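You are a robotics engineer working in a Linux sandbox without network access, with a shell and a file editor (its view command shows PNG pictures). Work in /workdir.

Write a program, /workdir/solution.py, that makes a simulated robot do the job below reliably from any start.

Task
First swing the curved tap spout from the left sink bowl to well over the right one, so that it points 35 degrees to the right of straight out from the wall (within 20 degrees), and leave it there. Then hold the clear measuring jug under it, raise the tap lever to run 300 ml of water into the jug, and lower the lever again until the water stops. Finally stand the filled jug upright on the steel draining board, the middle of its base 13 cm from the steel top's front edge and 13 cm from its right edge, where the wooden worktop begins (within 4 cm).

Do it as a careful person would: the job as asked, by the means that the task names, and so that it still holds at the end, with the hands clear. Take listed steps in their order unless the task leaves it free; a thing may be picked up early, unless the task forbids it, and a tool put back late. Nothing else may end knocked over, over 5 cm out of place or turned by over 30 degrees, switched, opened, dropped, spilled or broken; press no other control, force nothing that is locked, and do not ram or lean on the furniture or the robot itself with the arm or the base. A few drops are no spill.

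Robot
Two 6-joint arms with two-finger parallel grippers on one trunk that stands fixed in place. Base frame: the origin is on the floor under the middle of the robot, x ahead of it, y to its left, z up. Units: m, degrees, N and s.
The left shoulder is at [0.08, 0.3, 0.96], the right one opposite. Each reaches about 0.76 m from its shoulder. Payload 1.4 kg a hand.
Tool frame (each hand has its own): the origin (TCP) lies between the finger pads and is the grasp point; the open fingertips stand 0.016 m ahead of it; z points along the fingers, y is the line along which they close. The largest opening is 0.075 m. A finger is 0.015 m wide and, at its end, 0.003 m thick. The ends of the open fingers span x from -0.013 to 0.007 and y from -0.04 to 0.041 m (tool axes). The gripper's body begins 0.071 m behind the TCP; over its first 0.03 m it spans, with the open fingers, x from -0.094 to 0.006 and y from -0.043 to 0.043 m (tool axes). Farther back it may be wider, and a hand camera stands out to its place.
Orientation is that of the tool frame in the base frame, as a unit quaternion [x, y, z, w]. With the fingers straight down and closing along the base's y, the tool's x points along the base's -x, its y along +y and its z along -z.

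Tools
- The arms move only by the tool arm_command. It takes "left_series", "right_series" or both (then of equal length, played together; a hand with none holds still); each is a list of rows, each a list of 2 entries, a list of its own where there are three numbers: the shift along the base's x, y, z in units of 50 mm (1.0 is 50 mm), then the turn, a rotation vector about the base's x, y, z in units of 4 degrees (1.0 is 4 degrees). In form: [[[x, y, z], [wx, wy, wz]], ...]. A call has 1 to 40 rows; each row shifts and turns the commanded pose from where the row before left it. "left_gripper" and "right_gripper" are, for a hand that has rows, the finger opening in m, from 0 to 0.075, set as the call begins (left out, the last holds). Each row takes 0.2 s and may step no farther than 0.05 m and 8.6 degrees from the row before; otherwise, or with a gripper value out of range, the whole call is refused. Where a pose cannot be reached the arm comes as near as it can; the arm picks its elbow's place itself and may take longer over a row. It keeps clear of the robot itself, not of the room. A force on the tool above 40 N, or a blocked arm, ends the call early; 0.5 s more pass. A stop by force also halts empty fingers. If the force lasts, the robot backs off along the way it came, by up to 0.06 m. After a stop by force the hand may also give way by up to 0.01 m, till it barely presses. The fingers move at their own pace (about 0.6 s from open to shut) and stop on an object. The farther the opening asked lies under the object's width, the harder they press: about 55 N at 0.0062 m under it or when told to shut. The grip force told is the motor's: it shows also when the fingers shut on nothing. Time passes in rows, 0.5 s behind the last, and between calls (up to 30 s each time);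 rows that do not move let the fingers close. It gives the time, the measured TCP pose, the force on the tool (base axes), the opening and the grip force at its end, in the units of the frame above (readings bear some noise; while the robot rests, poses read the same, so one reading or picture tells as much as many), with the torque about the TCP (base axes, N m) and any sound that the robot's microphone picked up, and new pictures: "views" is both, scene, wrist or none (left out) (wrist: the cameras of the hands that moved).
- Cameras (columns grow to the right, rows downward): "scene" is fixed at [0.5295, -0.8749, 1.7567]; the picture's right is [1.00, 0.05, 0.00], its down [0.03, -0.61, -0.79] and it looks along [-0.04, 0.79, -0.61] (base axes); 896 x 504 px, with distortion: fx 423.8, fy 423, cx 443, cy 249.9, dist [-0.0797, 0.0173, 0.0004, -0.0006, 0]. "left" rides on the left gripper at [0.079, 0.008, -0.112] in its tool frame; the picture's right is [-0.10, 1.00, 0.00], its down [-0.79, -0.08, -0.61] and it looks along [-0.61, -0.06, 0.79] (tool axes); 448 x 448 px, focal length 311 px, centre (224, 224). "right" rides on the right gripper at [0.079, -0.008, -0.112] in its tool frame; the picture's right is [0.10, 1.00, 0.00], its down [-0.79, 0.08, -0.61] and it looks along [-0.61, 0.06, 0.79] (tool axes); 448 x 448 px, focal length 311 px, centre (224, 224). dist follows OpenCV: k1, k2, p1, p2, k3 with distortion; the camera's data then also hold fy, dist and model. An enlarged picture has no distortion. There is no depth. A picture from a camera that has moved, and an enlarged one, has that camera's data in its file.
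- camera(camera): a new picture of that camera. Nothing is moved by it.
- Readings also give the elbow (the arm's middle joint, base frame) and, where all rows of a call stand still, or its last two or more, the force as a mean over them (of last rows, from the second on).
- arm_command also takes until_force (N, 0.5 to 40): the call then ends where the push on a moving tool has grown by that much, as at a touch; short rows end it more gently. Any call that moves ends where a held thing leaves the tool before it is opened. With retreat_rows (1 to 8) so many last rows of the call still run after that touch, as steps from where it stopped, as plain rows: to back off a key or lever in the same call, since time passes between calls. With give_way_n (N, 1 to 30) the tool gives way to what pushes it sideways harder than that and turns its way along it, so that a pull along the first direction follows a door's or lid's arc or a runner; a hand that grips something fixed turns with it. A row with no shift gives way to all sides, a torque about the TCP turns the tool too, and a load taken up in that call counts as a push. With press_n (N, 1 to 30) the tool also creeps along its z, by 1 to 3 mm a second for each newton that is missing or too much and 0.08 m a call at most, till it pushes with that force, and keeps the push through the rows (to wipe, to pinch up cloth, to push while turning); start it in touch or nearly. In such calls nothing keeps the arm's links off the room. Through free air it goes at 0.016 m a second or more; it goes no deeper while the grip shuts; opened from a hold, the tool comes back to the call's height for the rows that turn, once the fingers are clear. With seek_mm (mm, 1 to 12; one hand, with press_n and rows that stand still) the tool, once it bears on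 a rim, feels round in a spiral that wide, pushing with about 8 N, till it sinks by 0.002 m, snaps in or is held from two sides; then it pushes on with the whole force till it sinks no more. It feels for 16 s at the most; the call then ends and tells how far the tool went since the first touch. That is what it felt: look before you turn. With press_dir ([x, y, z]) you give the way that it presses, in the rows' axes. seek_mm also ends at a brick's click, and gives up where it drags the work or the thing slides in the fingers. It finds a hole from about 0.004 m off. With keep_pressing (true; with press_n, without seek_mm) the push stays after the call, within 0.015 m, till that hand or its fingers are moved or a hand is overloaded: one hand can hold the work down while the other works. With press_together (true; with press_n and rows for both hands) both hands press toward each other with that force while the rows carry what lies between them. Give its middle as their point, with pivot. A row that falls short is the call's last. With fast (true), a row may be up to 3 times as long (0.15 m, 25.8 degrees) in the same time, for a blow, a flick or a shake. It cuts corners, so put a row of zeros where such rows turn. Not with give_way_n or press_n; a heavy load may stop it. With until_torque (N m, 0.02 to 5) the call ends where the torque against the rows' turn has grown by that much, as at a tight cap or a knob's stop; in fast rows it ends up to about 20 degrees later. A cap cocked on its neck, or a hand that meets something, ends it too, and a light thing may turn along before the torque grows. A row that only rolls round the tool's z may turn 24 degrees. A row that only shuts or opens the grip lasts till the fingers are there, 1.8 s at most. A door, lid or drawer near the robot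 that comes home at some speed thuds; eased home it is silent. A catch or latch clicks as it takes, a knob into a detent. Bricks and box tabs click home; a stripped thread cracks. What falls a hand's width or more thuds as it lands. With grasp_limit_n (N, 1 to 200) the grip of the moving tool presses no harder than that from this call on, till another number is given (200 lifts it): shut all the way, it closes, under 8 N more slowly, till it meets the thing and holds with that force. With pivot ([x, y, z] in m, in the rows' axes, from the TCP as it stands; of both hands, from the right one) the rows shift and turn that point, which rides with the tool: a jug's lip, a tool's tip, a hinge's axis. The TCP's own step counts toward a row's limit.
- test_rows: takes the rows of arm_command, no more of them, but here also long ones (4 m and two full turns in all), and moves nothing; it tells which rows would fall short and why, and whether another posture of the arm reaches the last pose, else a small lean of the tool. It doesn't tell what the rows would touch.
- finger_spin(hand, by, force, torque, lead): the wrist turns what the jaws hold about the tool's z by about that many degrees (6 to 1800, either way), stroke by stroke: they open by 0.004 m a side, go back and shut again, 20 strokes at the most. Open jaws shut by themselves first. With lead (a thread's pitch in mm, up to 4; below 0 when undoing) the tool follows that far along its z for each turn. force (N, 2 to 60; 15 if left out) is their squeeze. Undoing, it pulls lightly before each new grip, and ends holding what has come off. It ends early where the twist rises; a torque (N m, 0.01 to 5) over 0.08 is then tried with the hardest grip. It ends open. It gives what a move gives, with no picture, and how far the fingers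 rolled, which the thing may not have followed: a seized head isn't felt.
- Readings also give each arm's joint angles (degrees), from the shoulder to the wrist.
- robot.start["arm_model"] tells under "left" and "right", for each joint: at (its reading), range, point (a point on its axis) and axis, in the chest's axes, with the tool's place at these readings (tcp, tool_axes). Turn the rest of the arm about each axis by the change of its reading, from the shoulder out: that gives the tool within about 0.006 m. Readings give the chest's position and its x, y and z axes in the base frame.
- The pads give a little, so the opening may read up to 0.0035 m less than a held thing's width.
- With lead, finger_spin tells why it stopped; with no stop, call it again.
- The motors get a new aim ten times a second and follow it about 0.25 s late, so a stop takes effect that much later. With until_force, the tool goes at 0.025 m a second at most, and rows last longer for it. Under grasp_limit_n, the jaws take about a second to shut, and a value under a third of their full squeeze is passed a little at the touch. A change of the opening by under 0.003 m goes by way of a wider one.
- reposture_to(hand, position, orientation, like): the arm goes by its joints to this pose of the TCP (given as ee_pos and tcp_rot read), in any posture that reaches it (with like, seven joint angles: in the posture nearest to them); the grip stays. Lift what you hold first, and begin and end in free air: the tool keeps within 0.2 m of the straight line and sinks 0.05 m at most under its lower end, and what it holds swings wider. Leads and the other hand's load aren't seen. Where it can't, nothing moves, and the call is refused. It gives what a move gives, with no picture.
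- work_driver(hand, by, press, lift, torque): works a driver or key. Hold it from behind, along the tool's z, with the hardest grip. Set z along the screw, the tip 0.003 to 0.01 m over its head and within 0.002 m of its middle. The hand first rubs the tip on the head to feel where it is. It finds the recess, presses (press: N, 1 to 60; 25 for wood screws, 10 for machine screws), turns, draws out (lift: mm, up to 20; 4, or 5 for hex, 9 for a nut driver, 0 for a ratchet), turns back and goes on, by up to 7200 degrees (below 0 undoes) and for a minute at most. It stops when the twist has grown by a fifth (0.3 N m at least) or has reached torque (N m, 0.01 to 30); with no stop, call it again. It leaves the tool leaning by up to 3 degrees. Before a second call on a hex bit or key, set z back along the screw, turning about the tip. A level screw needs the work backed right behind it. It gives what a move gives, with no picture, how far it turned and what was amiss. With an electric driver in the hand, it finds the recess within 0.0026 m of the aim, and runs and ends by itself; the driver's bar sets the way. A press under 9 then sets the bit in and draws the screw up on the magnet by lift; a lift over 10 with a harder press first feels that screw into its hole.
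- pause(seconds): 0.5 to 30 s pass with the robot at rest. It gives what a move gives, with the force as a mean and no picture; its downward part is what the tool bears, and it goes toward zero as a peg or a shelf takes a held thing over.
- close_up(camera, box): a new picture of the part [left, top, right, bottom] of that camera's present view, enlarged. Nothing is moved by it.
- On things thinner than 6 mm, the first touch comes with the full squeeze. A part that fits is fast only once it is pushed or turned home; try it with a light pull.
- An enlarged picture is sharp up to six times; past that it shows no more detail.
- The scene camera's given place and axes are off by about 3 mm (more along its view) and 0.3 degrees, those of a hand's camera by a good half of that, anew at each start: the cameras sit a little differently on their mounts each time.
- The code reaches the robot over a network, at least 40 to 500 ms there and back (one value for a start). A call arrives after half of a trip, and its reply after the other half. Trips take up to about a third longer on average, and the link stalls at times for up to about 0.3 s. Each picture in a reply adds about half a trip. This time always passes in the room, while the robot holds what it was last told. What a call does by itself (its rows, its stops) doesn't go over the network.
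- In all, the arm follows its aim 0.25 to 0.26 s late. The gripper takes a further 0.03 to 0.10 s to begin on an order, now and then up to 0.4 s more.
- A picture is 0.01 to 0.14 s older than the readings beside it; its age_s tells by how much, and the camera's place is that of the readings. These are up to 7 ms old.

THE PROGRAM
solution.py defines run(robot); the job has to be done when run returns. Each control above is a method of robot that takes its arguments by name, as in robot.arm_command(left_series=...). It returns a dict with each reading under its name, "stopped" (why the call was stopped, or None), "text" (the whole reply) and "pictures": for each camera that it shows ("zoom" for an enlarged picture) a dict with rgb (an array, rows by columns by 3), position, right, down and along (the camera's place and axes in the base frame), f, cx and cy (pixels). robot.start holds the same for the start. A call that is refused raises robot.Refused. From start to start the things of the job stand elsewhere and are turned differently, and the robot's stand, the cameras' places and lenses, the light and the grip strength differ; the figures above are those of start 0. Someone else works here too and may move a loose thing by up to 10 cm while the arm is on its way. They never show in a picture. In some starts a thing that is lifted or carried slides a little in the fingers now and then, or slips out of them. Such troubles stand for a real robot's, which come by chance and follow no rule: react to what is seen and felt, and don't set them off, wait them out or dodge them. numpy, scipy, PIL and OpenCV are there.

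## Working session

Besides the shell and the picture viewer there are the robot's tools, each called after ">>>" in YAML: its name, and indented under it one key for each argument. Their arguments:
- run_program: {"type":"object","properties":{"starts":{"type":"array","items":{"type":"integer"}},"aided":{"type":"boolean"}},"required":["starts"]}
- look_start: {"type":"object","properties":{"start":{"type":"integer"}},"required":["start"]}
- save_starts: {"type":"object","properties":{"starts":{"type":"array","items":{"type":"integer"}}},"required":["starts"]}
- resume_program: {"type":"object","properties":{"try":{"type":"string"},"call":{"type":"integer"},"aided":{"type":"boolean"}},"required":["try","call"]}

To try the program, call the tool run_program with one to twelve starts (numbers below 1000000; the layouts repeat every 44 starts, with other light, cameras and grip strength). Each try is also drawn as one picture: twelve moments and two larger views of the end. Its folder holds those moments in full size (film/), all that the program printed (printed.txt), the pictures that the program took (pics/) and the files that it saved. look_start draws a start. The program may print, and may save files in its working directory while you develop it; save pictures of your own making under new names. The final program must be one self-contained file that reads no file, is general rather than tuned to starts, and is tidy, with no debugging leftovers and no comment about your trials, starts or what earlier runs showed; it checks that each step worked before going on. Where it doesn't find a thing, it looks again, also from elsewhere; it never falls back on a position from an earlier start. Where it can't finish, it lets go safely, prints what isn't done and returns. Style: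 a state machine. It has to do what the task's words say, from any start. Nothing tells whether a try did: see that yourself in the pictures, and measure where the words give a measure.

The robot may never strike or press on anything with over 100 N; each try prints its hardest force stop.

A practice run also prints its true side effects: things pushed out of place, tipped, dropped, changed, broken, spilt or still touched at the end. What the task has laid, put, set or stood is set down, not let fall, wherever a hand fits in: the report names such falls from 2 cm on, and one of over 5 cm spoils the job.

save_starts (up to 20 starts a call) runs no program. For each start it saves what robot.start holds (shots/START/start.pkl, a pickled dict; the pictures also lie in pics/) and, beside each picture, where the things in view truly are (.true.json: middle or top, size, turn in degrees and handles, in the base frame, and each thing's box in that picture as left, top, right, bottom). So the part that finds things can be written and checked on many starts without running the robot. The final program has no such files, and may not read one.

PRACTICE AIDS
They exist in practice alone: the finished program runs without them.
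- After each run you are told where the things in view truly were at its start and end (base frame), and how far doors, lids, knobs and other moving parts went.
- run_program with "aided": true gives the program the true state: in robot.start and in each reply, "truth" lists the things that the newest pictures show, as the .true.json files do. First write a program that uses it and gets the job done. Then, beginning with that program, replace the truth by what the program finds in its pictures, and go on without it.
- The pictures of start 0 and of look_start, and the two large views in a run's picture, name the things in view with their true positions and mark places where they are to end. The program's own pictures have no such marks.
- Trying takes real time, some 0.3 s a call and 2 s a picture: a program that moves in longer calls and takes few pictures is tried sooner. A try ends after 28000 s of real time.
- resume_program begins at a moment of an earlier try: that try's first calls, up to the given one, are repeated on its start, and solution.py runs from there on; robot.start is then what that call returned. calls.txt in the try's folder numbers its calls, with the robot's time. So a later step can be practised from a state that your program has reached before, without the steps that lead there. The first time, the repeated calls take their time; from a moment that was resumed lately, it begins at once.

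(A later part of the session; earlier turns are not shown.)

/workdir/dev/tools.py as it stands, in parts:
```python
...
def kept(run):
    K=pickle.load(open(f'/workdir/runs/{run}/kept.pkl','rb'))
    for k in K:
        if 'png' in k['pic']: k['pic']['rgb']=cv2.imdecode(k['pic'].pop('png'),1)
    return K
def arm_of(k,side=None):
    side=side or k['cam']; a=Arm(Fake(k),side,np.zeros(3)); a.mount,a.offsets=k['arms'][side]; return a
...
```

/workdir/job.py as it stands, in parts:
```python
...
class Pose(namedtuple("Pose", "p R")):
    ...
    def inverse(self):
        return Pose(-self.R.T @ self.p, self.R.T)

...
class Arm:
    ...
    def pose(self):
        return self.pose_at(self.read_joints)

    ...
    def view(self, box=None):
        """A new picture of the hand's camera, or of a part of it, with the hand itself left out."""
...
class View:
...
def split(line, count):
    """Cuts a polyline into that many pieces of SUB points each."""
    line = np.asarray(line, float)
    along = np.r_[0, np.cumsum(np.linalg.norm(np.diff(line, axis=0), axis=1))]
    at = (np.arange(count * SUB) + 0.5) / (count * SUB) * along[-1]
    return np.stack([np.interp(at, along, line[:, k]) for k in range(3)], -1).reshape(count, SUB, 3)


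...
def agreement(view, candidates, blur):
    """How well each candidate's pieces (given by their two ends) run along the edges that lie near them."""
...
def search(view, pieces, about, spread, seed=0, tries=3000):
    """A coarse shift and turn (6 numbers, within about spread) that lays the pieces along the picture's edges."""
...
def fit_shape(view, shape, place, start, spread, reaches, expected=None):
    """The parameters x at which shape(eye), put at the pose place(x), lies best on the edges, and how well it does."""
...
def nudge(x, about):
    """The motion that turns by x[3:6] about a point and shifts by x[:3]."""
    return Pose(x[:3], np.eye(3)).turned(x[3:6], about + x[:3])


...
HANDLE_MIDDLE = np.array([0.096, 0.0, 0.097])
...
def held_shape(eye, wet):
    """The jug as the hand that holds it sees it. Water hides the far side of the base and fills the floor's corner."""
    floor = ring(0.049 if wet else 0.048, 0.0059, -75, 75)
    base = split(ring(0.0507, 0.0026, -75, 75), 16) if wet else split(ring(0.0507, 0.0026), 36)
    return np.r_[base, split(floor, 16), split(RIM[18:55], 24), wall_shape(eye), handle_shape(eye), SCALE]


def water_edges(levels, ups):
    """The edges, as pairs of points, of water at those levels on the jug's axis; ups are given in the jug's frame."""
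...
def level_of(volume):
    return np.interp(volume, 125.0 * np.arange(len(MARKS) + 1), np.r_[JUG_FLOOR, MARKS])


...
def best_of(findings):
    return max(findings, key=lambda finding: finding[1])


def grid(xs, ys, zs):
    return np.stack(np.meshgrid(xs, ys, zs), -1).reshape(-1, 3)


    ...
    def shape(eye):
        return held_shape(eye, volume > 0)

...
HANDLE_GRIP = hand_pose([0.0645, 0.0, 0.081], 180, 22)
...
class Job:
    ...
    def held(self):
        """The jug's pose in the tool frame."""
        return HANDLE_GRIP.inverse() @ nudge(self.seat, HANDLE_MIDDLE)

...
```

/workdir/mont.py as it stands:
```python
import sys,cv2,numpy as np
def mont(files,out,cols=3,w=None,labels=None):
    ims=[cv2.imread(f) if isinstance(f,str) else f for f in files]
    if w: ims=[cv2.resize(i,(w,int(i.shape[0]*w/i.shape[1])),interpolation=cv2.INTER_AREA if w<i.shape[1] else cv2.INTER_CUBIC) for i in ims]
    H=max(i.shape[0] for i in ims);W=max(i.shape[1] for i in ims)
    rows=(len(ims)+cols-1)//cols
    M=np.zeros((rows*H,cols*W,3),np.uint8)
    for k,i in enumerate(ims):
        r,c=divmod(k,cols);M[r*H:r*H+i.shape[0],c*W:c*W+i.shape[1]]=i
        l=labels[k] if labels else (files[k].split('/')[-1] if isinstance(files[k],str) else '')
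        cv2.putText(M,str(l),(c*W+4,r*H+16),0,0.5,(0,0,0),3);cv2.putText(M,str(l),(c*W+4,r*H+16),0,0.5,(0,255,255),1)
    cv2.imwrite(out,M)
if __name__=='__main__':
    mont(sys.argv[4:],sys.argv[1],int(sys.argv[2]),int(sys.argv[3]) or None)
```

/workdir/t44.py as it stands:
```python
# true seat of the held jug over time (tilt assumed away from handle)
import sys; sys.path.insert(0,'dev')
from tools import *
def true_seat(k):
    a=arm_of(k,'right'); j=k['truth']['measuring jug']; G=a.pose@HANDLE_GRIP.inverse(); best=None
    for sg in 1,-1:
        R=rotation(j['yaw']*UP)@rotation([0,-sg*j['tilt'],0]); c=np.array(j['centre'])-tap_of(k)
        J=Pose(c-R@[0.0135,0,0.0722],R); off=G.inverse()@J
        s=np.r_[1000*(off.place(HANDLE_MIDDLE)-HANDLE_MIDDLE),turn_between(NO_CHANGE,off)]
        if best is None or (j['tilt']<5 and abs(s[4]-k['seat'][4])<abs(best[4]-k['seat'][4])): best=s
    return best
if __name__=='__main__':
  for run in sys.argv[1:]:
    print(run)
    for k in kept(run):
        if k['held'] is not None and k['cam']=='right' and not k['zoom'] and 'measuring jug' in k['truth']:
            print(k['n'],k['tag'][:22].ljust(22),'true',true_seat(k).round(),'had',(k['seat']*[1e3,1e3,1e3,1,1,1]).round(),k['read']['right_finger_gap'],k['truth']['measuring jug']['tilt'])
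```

```bash
cd /workdir; cat src/10_geometry.py src/20_arm.py; cat t62.py; cat t63.py
```

```text
"""Swings the spout over the right bowl, runs 300 ml into the measuring jug and stands it on the draining board."""
from collections import Counter, namedtuple
from itertools import pairwise, product

import cv2
import numpy as np
from scipy.ndimage import gaussian_filter1d, maximum_filter1d
from scipy.spatial.transform import Rotation

# ---------------------------------------------------------------- geometry (m, degrees)

UP = np.array([0.0, 0.0, 1.0])


class Pose(namedtuple("Pose", "p R")):
    """A place p and axes R (as columns)."""

    def __matmul__(self, other):
        return Pose(self.p + self.R @ other.p, self.R @ other.R)

    def inverse(self):
        return Pose(-self.R.T @ self.p, self.R.T)

    def place(self, points):
        return np.asarray(points) @ self.R.T + self.p

    def shifted(self, shift):
        return Pose(self.p + shift, self.R)

    def turned(self, rotation_vector, about):
        turn = rotation(rotation_vector)
        return Pose(about + turn @ (self.p - about), turn @ self.R)

    def towards(self, other, part):
        return Pose(self.p + part * (other.p - self.p), rotation(part * turn_between(self, other)) @ self.R)


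def rotation(vector):
    return Rotation.from_rotvec(np.radians(vector)).as_matrix()


def turn_between(a, b):
    return np.degrees(Rotation.from_matrix(b.R @ a.R.T).as_rotvec())


def heading(azimuth):
    return np.array([np.cos(np.radians(azimuth)), np.sin(np.radians(azimuth)), 0.0])


def azimuth_of(vector):
    return np.degrees(np.arctan2(vector[1], vector[0]))


def wrap(angle):
    return (angle + 180) % 360 - 180


def upright(position, azimuth):
    return Pose(np.asarray(position, float), rotation(azimuth * UP))


def hand_pose(position, azimuth, dip):
    """Fingers pointing along the azimuth and dip degrees down, closing level, with the hand's camera below them."""
    z = heading(azimuth) * np.cos(np.radians(dip)) - UP * np.sin(np.radians(dip))
    y = heading(azimuth + 90)
    return Pose(np.asarray(position, float), np.c_[np.cross(y, z), y, z])


# ---------------------------------------------------------------- the arms

MOUNT = {"left": np.array([0.06, 0.3, 0.96]), "right": np.array([0.06, -0.3, 0.96])}
SHOULDER, UPPER_ARM, FOREARM, WRIST, ELBOW_BEND = 0.02, 0.264, 0.2522, 0.074, 13.74
TCP_FROM_WRIST = np.array([0.0438, 0.0, 0.1664])
JOINT_LOW = np.array([-148.0, -60.0, 20.0, -88.0, -88.0, -118.0])
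JOINT_HIGH = np.array([148.0, 118.0, 170.0, 88.0, 88.0, 118.0])
JOINT_STIFFNESS = np.array([80.0, 80.0, 80.0, 10.0, 10.0, 10.0])  # N m per radian
LEAST_BEND = 13.0  # a straighter elbow can't be steered
FIRST_DOUBT, DRIFT = np.repeat([0.5, 3.0, 0.007], 3), np.repeat([0.15, 0.3, 0.0015], 3)  # arm, wrist, mount
WIDE_OPEN = 0.075
FINGERTIPS = 0.016  # ahead of the TCP
ROW_TIME = 0.2
FINGER = np.array([[0.008, 0, 0.017], [0.008, 0.004, 0.017], [-0.013, 0, 0.017], [0.007, 0.026, -0.056],
                   [0.007, 0, -0.07], [0.007, 0.026, -0.07], [-0.09, 0, -0.07]])
GRIPPER_FACE = np.array([[0.007, y, z] for y in (-0.1, 0.1) for z in (-0.062, -0.12)])


def joints_for(pose, least_bend=0.0):
    """The joint angles for a pose that is given from the arm's mount; beyond reach, those of the stretched arm."""
    wrist = pose.place(-TCP_FROM_WRIST)
    yaw = azimuth_of(wrist)
    out, side, z = heading(yaw), heading(yaw + 90), pose.R[:, 2]
    lean = np.arctan2(z @ out, z[2]) % (2 * np.pi)
    r, h = wrist @ out - WRIST * np.sin(lean) - SHOULDER, wrist[2] - WRIST * np.cos(lean)
    cosine = (r * r + h * h - UPPER_ARM**2 - FOREARM**2) / (2 * UPPER_ARM * FOREARM)
    bend = np.arccos(np.clip(cosine, -1, np.cos(np.radians(least_bend))))
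    lift = np.degrees(np.arctan2(r, h) - np.arctan2(FOREARM * np.sin(bend), UPPER_ARM + FOREARM * np.cos(bend)))
    elbow = np.degrees(bend) + ELBOW_BEND
    x = out * np.cos(lean) - UP * np.sin(lean)
    roll = np.degrees(np.arctan2(pose.R[:, 0] @ np.cross(z, x), pose.R[:, 0] @ x))
    return np.array([yaw, lift, elbow, wrap(np.degrees(lean) - lift - elbow), np.degrees(np.arcsin(z @ side)), roll])


def chain(q):
    """The tool's pose from the arm's mount, and a row for each joint: how a radian of it shifts and turns the tool."""
    out, side = heading(q[0]), heading(q[0] + 90)
    leans = np.radians([q[1], q[1] + q[2] - ELBOW_BEND, q[1] + q[2] + q[3]])
    links = np.outer(np.sin(leans), out) + np.outer(np.cos(leans), UP)
    points = np.cumsum([0 * UP, SHOULDER * out, *(links.T * [UPPER_ARM, FOREARM, WRIST]).T, 0 * UP], axis=0)
    x = np.cross(side, links[2])
    R = np.c_[x, side, links[2]] @ rotation([-q[4], 0, 0]) @ rotation([0, 0, q[5]])
    tool, axes = Pose(points[-1] + R @ TCP_FROM_WRIST, R), np.array([UP, side, side, side, -x, R[:, 2]])
    return tool, np.c_[np.cross(axes, tool.p - points), axes]


HOME = np.array([0.0, 5.0, 87.0, 88.0, 0.0, 0.0])  # straight ahead, with the fingers down
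HOME_MOTION = chain(HOME)[1][:, :3]


class Trouble(Exception):
    """A step that can't be done."""


class Stopped(Exception):
    """A move of that arm ended early."""

    def __init__(self, arm):
        self.arm = arm


class Link:
    """The robot, with its newest readings."""

    def __init__(self, robot):
        self.robot, self.readings, self.arms = robot, robot.start, []

    def call(self, control, **arguments):
        try:
            reply = getattr(self.robot, control)(**arguments)
        except self.robot.Refused as refusal:
            raise Trouble(f"{control} was refused: {refusal}") from refusal
        if "left_ee_pos" in reply:
            self.readings = reply
        return reply


class Arm:
    """One arm. Its poses are those that the hand truly has in the sink's frame, as far as its camera has shown."""

    def __init__(self, link, side, sink):
        self.link, self.side = link, side
        link.arms.append(self)
        self.mount = MOUNT[side] - sink
        self.offsets = np.zeros(6)  # of the joints, from their readings
        self.doubt = np.diag(FIRST_DOUBT**2)  # the covariance of offsets and mount
        self.load = None  # a weight (N) and its centre in the tool frame
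        self.told = self.read_joints

    def reading(self, name):
        return self.link.readings[f"{self.side}_{name}"]

    @property
    def gap(self):
        return self.reading("finger_gap")

    @property
    def read_pose(self):
        return Pose(np.array(self.reading("ee_pos")), Rotation.from_quat(self.reading("tcp_rot")).as_matrix())

    @property
    def read_joints(self):
        return joints_for(self.read_pose.shifted(-MOUNT[self.side]))

    @property
    def pose(self):
        return self.pose_at(self.read_joints)

    @property
    def aim(self):
        """Where the hand would be if its joints had no friction."""
        return self.pose_at(self.told + self.sag(self.told + self.sag(self.told)))

    def error(self, q):
        """The true joint angles less the readings q: the offsets, and what undoes the shift that they give at home."""
        motion, shift = chain(q)[1], self.offsets @ HOME_MOTION
        return self.offsets - np.linalg.solve(motion @ motion.T + 0.015**2 * np.eye(6), motion[:, :3] @ shift)

    def pose_at(self, q):
        return chain(q + self.error(q))[0].shifted(self.mount)

    def least_bend(self, pose):
        """The straightest that the elbow truly gets on the way to this pose; its error grows as the arm stretches."""
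        out = pose.place(-TCP_FROM_WRIST) - self.mount
        shift = np.radians(self.offsets) @ HOME_MOTION @ out / np.linalg.norm(out)
        bends = np.radians(np.arange(LEAST_BEND, 40))
        return np.degrees(bends + max(shift, 0) / 0.129 * bends / (bends**2 + 0.143**2)).min()

    def joints(self, pose):
        """The readings at which the hand is at this pose, or as near it as the arm reaches."""
        q = true = joints_for(pose.shifted(-self.mount), self.least_bend(pose))
        for _ in range(10):
            q = true - self.error(q)
        return q

    def shortfall(self, pose):
        return np.linalg.norm(self.pose_at(self.joints(pose)).p - pose.p)

    def sag(self, q):
        """How far the load bends the soft joints."""
        if self.load is None:
            return np.zeros(6)
        (tool, motion), (weight, centre) = chain(q + self.error(q)), self.load
        return np.degrees(motion @ np.r_[-weight * UP, np.cross(tool.R @ centre, -weight * UP)] / JOINT_STIFFNESS)

    def order_for(self, pose):
        q = self.joints(pose)
        return q - self.sag(q)

    def bearing(self, point):
        return azimuth_of(point - self.mount)

    def ease(self, pose):
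        """How far inside its range the arm is at this pose, in degrees; below zero it can't be reached."""
        true, wrist = joints_for(pose.shifted(-self.mount)), pose.place(-TCP_FROM_WRIST) - self.mount
        q = np.array([true, true - self.error(true)])
        return min((q - JOINT_LOW).min(), (JOINT_HIGH - q).min(), true[2] - ELBOW_BEND - self.least_bend(pose),
                   400 * (np.hypot(*wrist[:2]) - 0.13))

    def learn(self, seen, clearly):
        """A Kalman step for the offsets and the mount: the hand was seen at this pose, by things about 0.3 m ahead."""
        def miss_with(state):
            self.offsets, self.mount = state[:6], state[6:]
            pose = self.pose
            return np.r_[seen.p - pose.p, turn_between(pose, seen)]

        doubt, blur = self.doubt + np.diag(DRIFT**2), np.diag(np.repeat([0.0012, 0.2], 3) * (1 if clearly else 2))
        blur[:3, 3:] = np.cross(seen.R @ [-0.09, 0.0, 0.29], np.radians(blur[3:, 3:])).T
        state = before = np.r_[self.offsets, self.mount]
        for _ in range(3):
            slope = np.stack([miss_with(state) - miss_with(state + d) for d in 1e-4 * np.eye(9)], -1) / 1e-4
            miss = miss_with(state) + slope @ (state - before)
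            if miss @ np.linalg.solve(slope @ doubt @ slope.T + blur @ blur.T, miss) > 40:
                doubt = doubt + np.diag(FIRST_DOUBT**2) if clearly else doubt / 4
            gain = doubt @ slope.T @ np.linalg.inv(slope @ doubt @ slope.T + blur @ blur.T)
            state = before + gain @ miss
        self.offsets, self.mount, self.doubt = state[:6], state[6:], doubt - gain @ slope @ doubt

    def follow(self, orders, grip=None):
        """Plays the joint angles as rows, with more between them where a step is too long."""
        options, path = {} if grip is None else {f"{self.side}_gripper": grip}, [self.told]
        for order in np.clip(orders, JOINT_LOW, JOINT_HIGH):
            a, b = chain(path[-1])[0], chain(order)[0]
            extra = max(np.linalg.norm(b.p - a.p) / 0.047, np.linalg.norm(turn_between(a, b)) / 8.2)
            path += [*np.linspace(path[-1], order, int(extra) + 2)[1:]]
        for first in range(0, len(path) - 1, 40):
            part = path[first:first + 41]
            poses = [chain(q)[0] for q in part]
            rows = [[((b.p - a.p) / 0.05).tolist(), (turn_between(a, b) / 4).tolist()] for a, b in pairwise(poses)]
            reply = self.link.call("arm_command", **{f"{self.side}_series": rows}, **options)
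            self.told = part[-1]
            if reply["stopped"] or any("out of reach" in name for name in reply):
                for arm in self.link.arms if reply["stopped"] else [self]:
                    arm.told = arm.read_joints - arm.sag(arm.read_joints)
                raise Stopped(self)

    def trace(self, order_at, step, **options):
        """Follows the joint angles order_at(0..1) from where the arm was told to be, at about step m a row.

        Where the joints' errors change much it goes slower, since they change at a limited pace."""
        lag = self.told - order_at(0.0)
        path = np.clip([order_at(t) + (1 - t) * lag for t in np.linspace(0, 1, 61)], JOINT_LOW, JOINT_HIGH)
        poses = [chain(q)[0] for q in path]
        ways = [max(np.linalg.norm(b.p - a.p), 0.006 * np.linalg.norm(turn_between(a, b))) for a, b in pairwise(poses)]
        turns, slips = (np.abs(np.diff(angles, axis=0)).max(1) for angles in (path, [self.error(q) for q in path]))
        along = np.r_[0, np.cumsum(np.max([ways, 0.005 * turns, step / 0.8 * slips], axis=0))]
        times = np.linspace(0, 1, int(1.3 * along[-1] / step) + 3)[1:]
        eased = along[-1] * (times - 0.3 * np.sin(2 * np.pi * times) / (2 * np.pi))
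        self.follow(np.stack([np.interp(eased, along, joint) for joint in path.T], -1), **options)

    def move(self, pose_at, step, **options):
        self.trace(lambda t: self.order_for(pose_at(t)), step, **options)

    def glide(self, pose, step=0.025, **options):
        """Takes the tool to the pose along a straight line."""
        start = self.aim
        self.move(lambda t: start.towards(pose, t), step, **options)

    def swing(self, pose, step=0.035, **options):
        """Takes the tool to the pose with all joints turning evenly."""
        self.trace(lambda t, end=self.order_for(pose): end, step, **options)

    def sweep(self, via, pose, step):
        """Swings to via and glides on to the pose in one go: a loaded arm sags too far to halt at full stretch."""
        start, middle = self.told, self.order_for(via)

        def order_at(t):
            return start + 3 * t * (middle - start) if t < 1 / 3 else self.order_for(via.towards(pose, 1.5 * t - 0.5))

        self.trace(order_at, step)

    def settle(self, pose, within=0.004):
        """Asks for more until the tool, which friction holds back, is at the pose."""
        for _ in range(3):
            if not within < np.linalg.norm(self.pose_at(self.joints(pose)).p - self.pose.p) < 0.06:
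                break
            order = self.told + self.joints(pose) - self.read_joints
            order = joints_for(chain(order)[0], LEAST_BEND - 3)
            self.trace(lambda t: order, 0.02)

        self.follow([self.told] * 3, grip=opening)

    def view(self, box=None):
        """A new picture of the hand's camera, or of a part of it, with the hand itself left out."""
        if box is None:
            picture = self.link.call("camera", camera=self.side)["pictures"][self.side]
        else:
            picture = self.link.call("close_up", camera=self.side, box=box)["pictures"]["zoom"]
        view, hand = View(picture, self.pose @ self.read_pose.inverse()), self.pose
        for side in 1, -1:
            view.hide(hand.place((FINGER + [0, self.gap / 2, 0]) * [1, side, 1]))
        view.hide(hand.place(GRIPPER_FACE))
        return view
import sys; sys.path.insert(0,'dev')
from tools import *
D=[d for d in pickle.load(open('dev/held.pkl','rb')) if not d['wet']]
S=np.array([1e3,1e3,1e3,1,1,1])
def one(d):
    v=d['view']; v.tone=v.tone.astype(np.float32); g=d['gripped']
    x,q=fit_seat(v,g,d['seat'],0)
    st=d['true']/S*[1,0,1,0,1,1]
    x1,q1=fit_shape(v,lambda e:held_shape(e,False),lambda x:g@nudge(x,HANDLE_MIDDLE),st,np.array([0.0015, 0.0005, 0.002, 0.4, 1.2, 1.5]),(14,5),st*[1,0,1,0,1,.5])
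    v.tone=None
    return x*S,q,x1*S,q1
R=Pool(2).map(one,D); np.set_printoptions(precision=0)
for d,(x,q,x1,q1) in zip(D,R):
    t=d['true']
    if q<.145 or t[2]+2*t[4]<-20 or x[2]+2*x[4]<-20: print(d['run'],d['n'],d['tag'][:6],f'fit {q:.2f}',x[[0,2,4]].round(),f'neartrue {q1:.2f}',x1[[0,2,4]].round(),'true',t[[0,2,4]].round(),'had',(d['seat']*S)[[0,2,4]].round())
print(len(D),np.percentile([r[1] for r in R],[0,1,5,10,50])*100)
import sys; sys.path.insert(0,'dev')
from tools import *
S=np.array([1e3,1e3,1e3,1,1,1])
D=[d for d in pickle.load(open('dev/held.pkl','rb')) if not d['wet'] and d['true'][2]+2*d['true'][4]<-17]
def fs(view,gripped,seat,blur,n,tipstep,zstep,xs):
    place=lambda x:gripped@nudge(x,HANDLE_MIDDLE); shape=lambda e:held_shape(e,False)
    def fit_near(start): return fit_shape(view, shape, place, start, np.array([0.0015, 0.0005, 0.002, 0.4, 1.2, 1.5]), (14, 5), start * [1, 0, 1, 0, 1, 0.5])
    slides, outlines = [], []
    for tip in np.arange(-20, 5, tipstep):
        tipped = seat + [0.0003 * tip, 0, 0, 0, tip, 0]; jug = place(tipped)
        outline = shape(jug.inverse().place(view.camera.p))[:, [0, -1]]
        for shift in grid(xs, 0, np.arange(-0.026, 0.007, zstep)):
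            slides.append(tipped + np.r_[shift, 0, 0, 0]); outlines.append(jug.place(outline) + gripped.R @ shift)
    slides, score = np.array(slides), agreement(view, np.array(outlines), blur * view.focal[0]); fits=[]
    for _ in range(n):
        start = slides[np.argmax(score)]
        score[(np.abs(slides - start) < [1, 1, 0.004, 1, 4, 1]).all(1)] = -1
        fits.append(fit_near(start))
    return fits
def one(d):
    v=d['view']; v.tone=v.tone.astype(np.float32); seat=d['seat'] if d['seat'][4]>-1 else np.array([-.004,0,-.005,0,1,0]); o=f"{d['run']} {d['n']} {d['true'][[0,2,4]].round()}"
    for blur,xs in (.007,(-.002,0,.002)),(.004,(-.002,0,.002)),(.012,(-.002,0,.002)),(.007,(-.002,0,.002,.004)):
        F=fs(v,d['gripped'],seat,blur,8,1.5,.0015,xs)
        ok=[i for i,(x,q) in enumerate(F) if q>.11 and abs((x*S-d['true'])@[0,0,1,0,2,0])<8]
        b=best_of(F); o+=f" | {ok[:1]} {b[1]:.2f} {(b[0]*S)[[2,4]].round()}"
    return o
print('\n'.join(Pool(2).map(one,D)))
```

```bash
cd /workdir; cat dev/wrapper.py; echo ------; cat dev/harness.py; echo ------; cat build.py; echo ------; cat ed.py; echo -----; cat lg.sh; cat sm.py; cat cs.sh; ls dev; df -h . | tail -1
```

```text
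import sys; sys.path.insert(0,'/workdir/dev')
from harness import run
------
import os; os.environ['OMP_NUM_THREADS']='1'; os.environ['OPENBLAS_NUM_THREADS']='1'
import sys,pickle,time,traceback
sys.path.insert(0,'/workdir')
import numpy as np, job
from job import *
cv2.setNumThreads(1); np.set_printoptions(suppress=True,linewidth=200)
def where(depth=2):
    fr=sys._getframe(depth); names=[]
    while fr and fr.f_code.co_name!='run':
        if fr.f_code.co_name not in('call','follow','trace','move','<lambda>','<module>','<genexpr>','wrapped'): names.append(fr.f_code.co_name)
        fr=fr.f_back
    return '/'.join(names[::-1])
class Proxy:
    """logs every call; hides the truth from the program"""
    limit=420
    def __init__(s,robot):
        s.r=robot; s.start=robot.start; s.Refused=robot.Refused; s.f=open('log.txt','w'); s.n=0; s.truth={}; s.job=None; s.kept=[]; s.note(robot.start); s.t0=time.time(); s.read={}
    def log(s,*a): print(*a,file=s.f,flush=True)
    def note(s,r):
        for t in r.get('truth',[]) or []: s.truth[t['name']]=t
    def tr(s):
        T=s.truth
        if 'measuring jug' not in T or 'tap spout' not in T: return ''
        j=T['measuring jug']; o=np.array(T['tap spout']['pivot']); p=np.array(j['centre'])-o-0.0135*heading(j['yaw'])
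        return f"TRUE jug {p[:2].round(3)} yaw {j.get('yaw')} tilt {j.get('tilt')} foot {j.get('foot_top_z',[0])[0]} "+' '.join(f"{k[4:]} {v.get('now')}" for k,v in T.items() if k.startswith('tap'))
    def __getattr__(s,name):
        def call(**k):
            if s.n>s.limit or time.time()-s.t0>2400: s.log('HARNESS LIMIT'); raise SystemExit('harness limit')
            try: r=getattr(s.r,name)(**k)
            except s.Refused as e: s.log('REFUSED',name,e); raise
            s.n+=1; s.note(r); tag=where(); J=s.job
            if 'left_ee_pos' in r: s.read={a:b for a,b in r.items() if a.startswith(('left_','right_'))}
            if name=='arm_command':
                for h in('left','right'):
                    if h+'_series' in k:
                        arm=[a for a in(J.tap_arm,J.jug_arm) if a.side==h][0]; aim=chain(arm.told)[0].shifted(MOUNT[h])
                        for sh,tu in k[h+'_series']: aim=Pose(aim.p+0.05*np.array(sh),rotation(4*np.array(tu))@aim.R)
                        P=Pose(np.array(r[h+'_ee_pos']),Rotation.from_quat(r[h+'_tcp_rot']).as_matrix()); K=arm.pose_at(joints_for(P.shifted(-MOUNT[h])))
                        extra={a:b for a,b in r.items() if not a.startswith(('left_','right_','chest')) and 'allow a turn' not in a and a not in('text','pictures','truth','t','stopped','stops so far')}
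                        s.log(f"#{s.n} t={r['t']:.1f} {tag} {h[0]} at={np.round(K.p,3)} err={np.round((P.p-aim.p)*1000).astype(int)} dq={np.round(joints_for(P.shifted(-MOUNT[h]))-joints_for(aim.shifted(-MOUNT[h])),1)[1:5]} F={r[h+'_wrist_force']} gap={r[h+'_finger_gap']}",r['stopped'] or '',extra or '')
            else:
                s.log(f"#{s.n} {tag} {name}",s.tr() if 'pictures' in r and r['pictures'] else '')
                for cam,pic in (r.get('pictures') or {}).items():
                    pic=dict(pic); pic['png']=cv2.imencode('.png',pic.pop('rgb'))[1]
                    st={a.side:(a.mount,a.offsets) for a in(getattr(J,'tap_arm',None),getattr(J,'jug_arm',None)) if a}
                    s.kept.append(dict(tag=tag,cam=k.get('camera'),zoom=cam=='zoom',pic=pic,truth=dict(s.truth),read=s.read,n=s.n,arms=st,held=J.held if J.seat is not None else None,seat=J.seat,jug=getattr(J,'jug',None),volume=getattr(J,'volume',None),to_sink=getattr(J,'to_sink',None)))
            return r
        return call
def run(robot,cls=Job):
    p=Proxy(robot); j=p.job=cls(p); j.note=lambda *a:p.log('     >',*a)
    try: j.run()
    except Exception: p.log(traceback.format_exc()); print(traceback.format_exc()[-300:])
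    finally: pickle.dump(p.kept,open('kept.pkl','wb')); p.log('real',round(time.time()-p.t0),'cpu',round(time.process_time()))
------
import glob,re
text=''.join(open(f).read() for f in sorted(glob.glob('/workdir/src/*.py'))).rstrip()+'\n'
open('/workdir/job.py','w').write(text)
final=text.replace('    def note(self, *words):\n        pass\n\n','')
final=re.sub(r'^ *self\.note\(.*\n','',final,flags=re.M)
assert 'note(' not in final
open('/workdir/final.py','w').write(final)
------
class Edit:
    def __init__(s,name): s.f='/workdir/src/'+name; s.s=open(s.f).read()
    def __call__(s,a,b):
        assert s.s.count(a)==1,(s.s.count(a),a)
        s.s=s.s.replace(a,b); open(s.f,'w').write(s.s)
-----
#!/bin/bash
# lg.sh run [pattern]
sed 's/mixer knob/mk/; s/hold_under_spout/hus/; s/look_at_held_jug/lah/; s/ F=\[[^]]*\]//; s/ rot=\[[^]]*\]//; s/  */ /g' runs/$1/log.txt | grep -v "view camera $" | cut -c1-190 | grep -E "${2:-.}"
# summary of runs: anomalies only
import re,sys,glob,numpy as np
for f in sorted(sum((glob.glob(f'runs/{a}*/log.txt') for a in sys.argv[1:]),[])):
    true=None; out=[]; qs=[]; seats=[]; water=[]; n=0; turns=0; takes=0; tilts=[0]; looks=[]; dosed=0; tag=''
    for l in open(f):
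        m=re.match(r'#(\d+) (?:t=\S+ )?(\S+)',l)
        if m: n=int(m[1]); tag=m[2].split('/')[0]
        m=re.search(r'TRUE jug \[([^]]*)\] yaw (\S+) tilt (\d+)',l)
        if m: true=np.array(m[1].split(),float),float(m[2]); tilts.append(int(m[3]))
        m=re.search(r'> see jug (\S+) \[([^]]*)\] (\S+)',l)
        if m:
            q=float(m[1]); qs.append(q)
            if true:
                e=1000*np.linalg.norm(np.array(m[2].split(),float)[:2]-true[0]); y=(float(m[3])-true[1]+180)%360-180
                if (e>9 or abs(y)>6) and q>=.105 or q<.125 and e<9: out.append(f'#{n} {tag[:4]} q{q} e{e:.0f} y{y:.0f}')
            elif q<.125: out.append(f'#{n} {tag[:4]} q{q}')
        m=re.search(r'> seat (\S+) \[([^]]*)\]',l)
        if m: seats.append((float(m[1]),*np.array(m[2].split(),float)[[2,4]]))
        m=re.search(r'> water (\S+) (\S+) expected (\S+)',l)
        if m: water.append(f'{float(m[1]):.0f}/{m[3]}'+('' if float(m[2])>.4 else f'(q{m[2]})'))
        m=re.search(r'> dosed (\S+)',l)
        if m: dosed=m[1]
        m=re.search(r'> look \w+ (\S+)',l)
        if m: looks.append(float(m[1]))
        turns+='turn_jug/set_grip' in l; takes+='take_jug/set_grip' in l
        if 'stopped' in l or 'REFUSED' in l or 'reach' in l or 'Error' in l: out.append(f'#{n} {tag} STOP '+re.sub(r'.*(stopped in|out of reach|REFUSED)',r'\1',l)[:60].strip())
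    s=np.array(seats or [(0,0,0)])
    print(f[5:-8],f'n{n} turns {turns//2} takes {takes} jugq {min(qs or [0]):.2f}-{np.median(qs or [0]):.2f} seatq {s[:,0].min():.2f} z{s[:,1].min():.0f} tip{s[:,2].min():.0f} tilt{max(tilts)} looks<.16: {sum(q<.16 for q in looks)}/{len(looks)} water',*water,'dosed',dosed)
    for o in out: print('     ',o)
for r in runs/$1*; do echo -n "${r##*start} "; awk '{printf "%s", ($4=="arm_command")?".":($4=="camera")?"c":($4=="close_up")?"Z":($4=="pause")?"P":"?"}' $r/calls.txt | cut -c17-; echo; done | grep .
__pycache__
aided1.py
devlib.py
exp1.py
exp_block.py
exp_block2.py
exp_stretch.py
exp_tip.py
final_046.py
harness.py
held.pkl
job_old.py
jugm.py
k12.pkl
k14.pkl
k19.pkl
k23.pkl
k26.pkl
k28.pkl
k33.pkl
kin.py
kit.pkl
plan.txt
probe_jug.py
tapm.py
tools.py
vis.py
wrapper.py
zw.pkl
/dev/vda        252G  4.8G   77G   6% /
```

```bash
cd /workdir; time python3 t63.py
```

```text
035_start12 43 [ -5. -14.  -9.] | [0] 0.15 [-18.  -7.] | [0] 0.15 [-18.  -7.] | [0] 0.15 [-18.  -7.] | [0] 0.15 [-18.  -7.]
035_start12 44 [ -6. -13.  -9.] | [0] 0.15 [-17.  -7.] | [0] 0.15 [-17.  -7.] | [0] 0.15 [-17.  -7.] | [0] 0.15 [-17.  -7.]
035_start12 46 [ -7. -13.  -9.] | [1] 0.17 [-17.  -7.] | [1] 0.17 [-17.  -7.] | [2] 0.17 [-17.  -7.] | [1] 0.17 [-17.  -7.]
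035_start29 31 [ -7. -14. -13.] | [4] 0.16 [-15. -12.] | [4] 0.16 [-15. -12.] | [2] 0.16 [-15. -12.] | [4] 0.16 [-15. -12.]
035_start29 35 [ -6. -13. -16.] | [0] 0.14 [-15. -15.] | [0] 0.14 [-15. -15.] | [1] 0.13 [-15. -15.] | [0] 0.14 [-15. -15.]
035_start29 36 [ -5. -12. -16.] | [2] 0.14 [-15. -15.] | [2] 0.14 [-15. -15.] | [2] 0.14 [-15. -15.] | [2] 0.14 [-15. -15.]
035_start29 39 [ -4. -11. -25.] | [6] 0.18 [-25. -21.] | [6] 0.18 [-25. -21.] | [6] 0.18 [-25. -21.] | [] 0.10 [ -6. -19.]
035_start32 60 [-4. -8. -5.] | [3] 0.19 [-11.  -4.] | [3] 0.18 [-12.  -3.] | [1] 0.19 [-11.  -4.] | [3] 0.19 [-11.  -4.]
035_start32 62 [ -6. -11.  -8.] | [0] 0.19 [-10.  -7.] | [0] 0.19 [-10.  -7.] | [0] 0.19 [-10.  -7.] | [0] 0.19 [-10.  -7.]
035_start32 63 [-6. -9. -8.] | [0] 0.19 [-13.  -6.] | [0] 0.19 [-13.  -6.] | [0] 0.19 [-13.  -6.] | [0] 0.19 [-13.  -6.]
035_start32 65 [ -1. -12.  -5.] | [0] 0.20 [-11.  -8.] | [0] 0.20 [-12.  -8.] | [0] 0.20 [-11.  -8.] | [0] 0.20 [-11.  -8.]
035_start33 52 [ -3. -15.  -6.] | [1] 0.15 [-16.  -5.] | [2] 0.15 [-16.  -5.] | [0] 0.15 [-16.  -5.] | [1] 0.15 [-16.  -5.]
035_start33 53 [ -5. -14.  -6.] | [1] 0.15 [-16.  -4.] | [2] 0.15 [-16.  -5.] | [0] 0.15 [-16.  -5.] | [1] 0.15 [-16.  -4.]
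035_start33 55 [ -5. -20. -19.] | [1] 0.17 [-20. -18.] | [0] 0.17 [-20. -18.] | [4] 0.17 [-23. -17.] | [1] 0.17 [-20. -18.]
044_start49 31 [ -7.  -5. -11.] | [0] 0.19 [-4. -9.] | [0] 0.19 [-4. -9.] | [0] 0.19 [-4. -9.] | [0] 0.19 [-4. -9.]
044_start49 33 [ -7.  -3. -14.] | [0] 0.15 [ -3. -13.] | [0] 0.15 [ -3. -13.] | [0] 0.15 [ -3. -13.] | [0] 0.15 [ -3. -13.]
044_start49 34 [ -8.  -2. -14.] | [0] 0.15 [ -3. -13.] | [0] 0.15 [ -3. -13.] | [0] 0.15 [ -5. -12.] | [0] 0.15 [ -3. -13.]
044_start49 36 [ -8.   1. -13.] | [0] 0.23 [ -5. -13.] | [0] 0.24 [ -5. -13.] | [0] 0.23 [ -5. -13.] | [0] 0.23 [ -5. -13.]
045_start49 31 [ -5. -13. -14.] | [3] 0.14 [-22.  -9.] | [3] 0.13 [ -5. -18.] | [2] 0.14 [-22.  -9.] | [3] 0.14 [-22.  -9.]
045_start49 34 [ -6. -12. -14.] | [] 0.09 [-14.  -7.] | [] 0.09 [-14.  -7.] | [] 0.09 [-14.  -7.] | [] 0.09 [-14.  -7.]
real	0m23.603s
user	0m42.008s
sys	0m0.525s
```

```bash
cd /workdir; cat dev/tools.py; cat > t64.py <<'E'
import sys; sys.path.insert(0,'dev')
from tools import *
S=np.array([1e3,1e3,1e3,1,1,1])
D=pickle.load(open('dev/held.pkl','rb'))
print(len(D),D[0].keys(),sum(bool(d['wet']) for d in D))
E
python3 t64.py; ls -la dev/held.pkl; ls runs | sed 's/_start.*//' | uniq -c | tail -20
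```

```text
import os; os.environ['OMP_NUM_THREADS']='1'; os.environ['OPENBLAS_NUM_THREADS']='1'
import sys; sys.path.insert(0,'/workdir')
from job import *
from mont import mont
import pickle,glob,time
from multiprocessing import Pool
cv2.setNumThreads(1)
np.set_printoptions(suppress=True,linewidth=200)
def draw(pic,uv=None,im=None,col=(0,0,255),gain=1,r=1.0):
    if im is None:
        im=np.ascontiguousarray(pic['rgb'][...,::-1])
        if gain!=1: im=np.clip((im.astype(float)-np.median(im))*gain+120,0,255).astype(np.uint8)
    if uv is not None:
      for p in (uv[:,SUB//2] if uv.ndim==3 else uv):
        if np.all(np.abs(p)<5000): cv2.circle(im,(int(round(p[0]*16)),int(round(p[1]*16))),int(16*r),col,-1,cv2.LINE_AA,4)
    return im
def kept(run):
    K=pickle.load(open(f'/workdir/runs/{run}/kept.pkl','rb'))
    for k in K:
        if 'png' in k['pic']: k['pic']['rgb']=cv2.imdecode(k['pic'].pop('png'),1)
    return K
def arm_of(k,side=None):
    side=side or k['cam']; a=Arm(Fake(k),side,np.zeros(3)); a.mount,a.offsets=k['arms'][side]; return a
class Fake:
    def __init__(s,k): s.set(k); s.arms=[]
    def set(s,k): s.readings=k['read']; s.pic=k['pic']
    def call(s,*a,**k): return {'pictures':{'left':s.pic,'right':s.pic,'zoom':s.pic}}
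def tap_of(k): return np.array(k['truth']['tap spout']['pivot'])*[1,1,0]
def jug_of(k):
    j=k['truth']['measuring jug']; return upright(np.array([*j['centre'][:2],0.897])-0.0135*heading(j['yaw'])-tap_of(k),j['yaw'])
def outline(v,shape,P): return v.pixels(P.place(shape(P.inverse().place(v.camera.p))))
588 dict_keys(['run', 'n', 'tag', 'zoom', 'view', 'gripped', 'seat', 'true', 'wet', 'tilt']) 350
-rw-r--r-- 1 agent agent 826594096 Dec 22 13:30 dev/held.pkl
      6 028
     10 029
      6 030
      8 031
      1 032
      1 033
      1 034
      8 035
      8 036
     10 037
      4 038
      8 040
      2 041
      1 042
      2 043
     12 044
      8 045
     12 046
     12 047
     12 048
```

```bash
cd /workdir; grep -l "held.pkl" t*.py; cat t58.py | head -40; echo; cat t59.py | head -40
```

```text
t45.py
t46.py
t53.py
t62.py
t63.py
t64.py
import sys; sys.path.insert(0,'dev')
from tools import *
import re
def one(run):
    out=[]; L=open(f'runs/{run}/log.txt').read()
    for k in kept(run):
        if k['zoom'] and 'see_water' in k['tag']:
            m=re.search(rf"#{k['n']} .*\n.*seat (\S+) \[(.*)\]\n.*water (\S+)",L); vol0=float(m[3]); z0=float(m[2].split()[2])
            a=arm_of(k); v=a.view([0]*4); g=a.pose@HANDLE_GRIP.inverse()
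            x,q=fit_seat(v,g,k['seat'],vol0); vol,c=find_volume(v,g@nudge(x,HANDLE_MIDDLE),vol0-40,vol0+40)
            out.append(f'{vol0:.0f}({m[1]})>{vol:.0f}({q:.2f},{c:.2f})')
    return run[4:]+' '+'  '.join(out)
runs=[r for r in sorted(os.listdir('runs')) if any(r.startswith(a) for a in sys.argv[1:])]
print('\n'.join(Pool(2).map(one,runs)).replace('0.','.'))

import sys,glob,cv2,numpy as np
ims=[]
for r in sorted(glob.glob(f'runs/{sys.argv[1]}*')):
    z=sorted(glob.glob(r+'/pics/*zoom.png'))
    if len(z)<3: continue
    im=cv2.imread(z[int(sys.argv[2])]).astype(float); lo,hi=np.percentile(im,[3,99]); im=np.clip((im-lo)/(hi-lo)*255,0,255).astype(np.uint8)
    im=cv2.resize(im,(400,400)); cv2.putText(im,r[-3:],(5,20),0,.6,(0,255,255),2); ims.append(im)
while len(ims)%4: ims.append(0*ims[0])
cv2.imwrite('v/a.png',np.vstack([np.hstack(ims[i:i+4]) for i in range(0,len(ims),4)]))
```

```bash
cd /workdir; cat t45.py; echo; cat t53.py; ls runs/04[45]*/kept.pkl runs/040*/kept.pkl runs/03[5-8]*/kept.pkl | wc -l
```

```text
# dataset of held views
import sys; sys.path.insert(0,'dev')
from tools import *
from t44 import true_seat
def one(run):
    out=[]; wet=False
    for k in kept(run):
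        wet=wet or k['tag'].startswith('fill')
        if k['held'] is not None and not k['zoom'] and k['cam']=='right' and 'measuring jug' in k['truth']:
            a=arm_of(k); v=a.view([0]*4 if k['zoom'] else None); v.tone=v.tone.astype(np.float16)
            out.append(dict(run=run,n=k['n'],tag=k['tag'].split('/')[0],zoom=k['zoom'],view=v,gripped=a.pose@HANDLE_GRIP.inverse(),seat=k['seat'],true=true_seat(k),wet=wet,tilt=k['truth']['measuring jug']['tilt']))
    return out
if __name__=='__main__':
    old=pickle.load(open('dev/held.pkl','rb')) if os.path.exists('dev/held.pkl') else []
    runs=[r for r in sorted(os.listdir('runs')) if any(r.startswith(a) for a in sys.argv[1:]) and r not in {d['run'] for d in old}]
    D=old+sum(Pool(2).map(one,runs),[]); pickle.dump(D,open('dev/held.pkl','wb')); print(len(D))

# seat fit eval; prints only slid cases / errors
import sys; sys.path.insert(0,'dev')
from tools import *
D=[d for d in pickle.load(open('dev/held.pkl','rb')) if not d['zoom']]
pickle.dump(D,open('dev/heldw.pkl','wb')); print(len(D))
S=np.array([1e3,1e3,1e3,1,1,1])
for d in D:
    t=d['true']
    if t[2]<-12 or t[4]<-7: print(d['run'][4:],d['n'],d['tag'][:6],'W' if d['wet'] else ' ','had',(d['seat']*S)[[0,2,4,5]].round(),'true',t[[0,2,4,5]].round(),d['tilt'])
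54
```

```bash
cd /workdir; cat > t65.py <<'E'
import sys; sys.path.insert(0,'dev')
from tools import *
from t44 import true_seat
import re
S=np.array([1e3,1e3,1e3,1,1,1])
def fs(view,gripped,seat,volume,n=8):
    place=lambda x:gripped@nudge(x,HANDLE_MIDDLE); shape=lambda e:held_shape(e,volume>0)
    def fit_near(start): return fit_shape(view, shape, place, start, np.array([0.0015, 0.0005, 0.002, 0.4, 1.2, 1.5]), (14, 5), start * [1, 0, 1, 0, 1, 0.5])
    slides, outlines = [], []
    for tip in np.arange(-20, 5, 1.5):
        tipped = seat + [0.0003 * tip, 0, 0, 0, tip, 0]; jug = place(tipped)
        outline = shape(jug.inverse().place(view.camera.p))[:, [0, -1]]
        if volume: outline = np.r_[outline, water_edges(level_of([volume]), jug.R[2:])[0]]
        for shift in grid((-.002,0,.002), 0, np.arange(-0.026, 0.007, .0015)):
            slides.append(tipped + np.r_[shift, 0, 0, 0]); outlines.append(jug.place(outline) + gripped.R @ shift)
    slides, score = np.array(slides), agreement(view, np.array(outlines), .007 * view.focal[0]); fits=[fit_near(seat)]
    for _ in range(n):
        start = slides[np.argmax(score)]
        score[(np.abs(slides - start) < [1, 1, 0.004, 1, 4, 1]).all(1)] = -1
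        x,q=fit_near(start); fits.append((x,q-.01))
    return fits
def one(run):
    out=[]; L=open(f'runs/{run}/log.txt').read()
    for k in kept(run):
        if k['held'] is not None and not k['zoom'] and k['cam']=='right' and 'measuring jug' in k['truth']:
            vol=k['volume']
            if 'see_water' in k['tag']:
                m=re.search(r"expected (\S+)",L[L.index(f"#{k['n']} "):]); vol=float(m[1]) if m else vol
            a=arm_of(k); v=a.view(); t=time.process_time(); F=fs(v,a.pose@HANDLE_GRIP.inverse(),k['seat'],vol)
            out.append(dict(run=run,n=k['n'],tag=k['tag'].split('/')[0],vol=vol,F=F,true=true_seat(k),seat=k['seat'],t=time.process_time()-t))
    return out
runs=[r for r in sorted(os.listdir('runs')) if any(r.startswith(a) for a in sys.argv[1:])]
R=sum(Pool(2).map(one,runs),[]); pickle.dump(R,open('dev/k65.pkl','wb'))
for d in R:
    (a,qa),(b,qb)=best_of(d['F'][:4]),best_of(d['F'])
    if abs((a-b)*S@[0,0,1,0,2,0])>3 or abs(a-b)[2]>.003 or qb<.11: print(d['run'],d['n'],d['tag'][:6],round(d['vol']),f'{qa:.2f}',(a*S)[[2,4]].round(),f'{qb:.2f}',(b*S)[[2,4]].round(),'true',d['true'][[2,4]].round(),'had',(d['seat']*S)[[2,4]].round())
print(len(R),np.mean([d['t'] for d in R]))
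E
time python3 t65.py 035 036 037 040 044 045
```

```text
035_start29 31 hold_u 0 0.08 [-8.  3.] 0.15 [-15. -12.] true [-14. -13.] had [-6.  2.]
035_start32 60 hold_u 0 0.08 [-12.   4.] 0.18 [-11.  -4.] true [-8. -5.] had [-0.  1.]
044_start49 117 hold_u 228 0.08 [-21.  -3.] 0.13 [-18.  -8.] true [-20. -12.] had [-5.  1.]
044_start49 121 hold_u 228 0.08 [-5.  0.] 0.12 [ -1. -16.] true [-19. -11.] had [-5.  1.]
044_start49 134 fill 304 0.12 [-15. -11.] 0.14 [-21.  -9.] true [-18. -11.] had [-5.  1.]
044_start49 149 leave_ 304 0.12 [-33.  -4.] 0.12 [-12. -13.] true [-19. -10.] had [-5.  1.]
044_start49 151 hold_u 228 0.10 [-15.  -6.] 0.12 [-9. -9.] true [-19. -10.] had [-5.  1.]
044_start49 161 fill 304 0.13 [-32.  -4.] 0.14 [-21.  -9.] true [-17. -11.] had [-5.  1.]
044_start49 163 fill 304 0.13 [-14. -12.] 0.14 [-18. -10.] true [-17. -11.] had [-5.  1.]
044_start49 173 hold_u 228 0.11 [-14.  -8.] 0.13 [-16. -12.] true [-18. -11.] had [-17.  -6.]
044_start49 174 stand_ 228 0.11 [-18.  -9.] 0.13 [-22.  -9.] true [-18. -11.] had [-17.  -9.]
044_start49 176 stand_ 228 0.14 [-14.  -8.] 0.20 [-21.  -9.] true [-15. -10.] had [-12.  -8.]
045_start49 31 hold_u 0 0.06 [-25.  -0.] 0.13 [-22.  -9.] true [-13. -14.] had [-6.  2.]
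045_start49 34 hold_u 0 0.06 [-26.  -2.] 0.08 [-13.  -6.] true [-12. -14.] had [-6.  2.]
045_start49 47 fill 86 0.13 [-14. -12.] 0.14 [ -9. -14.] true [-10. -14.] had [-6.  2.]
045_start49 59 stand_ 0 0.13 [-23.  -8.] 0.13 [-27.  -7.] true [-11. -14.] had [-16. -12.]
588 0.5827730579506805
real	3m1.651s
user	5m48.327s
sys	0m4.605s
```

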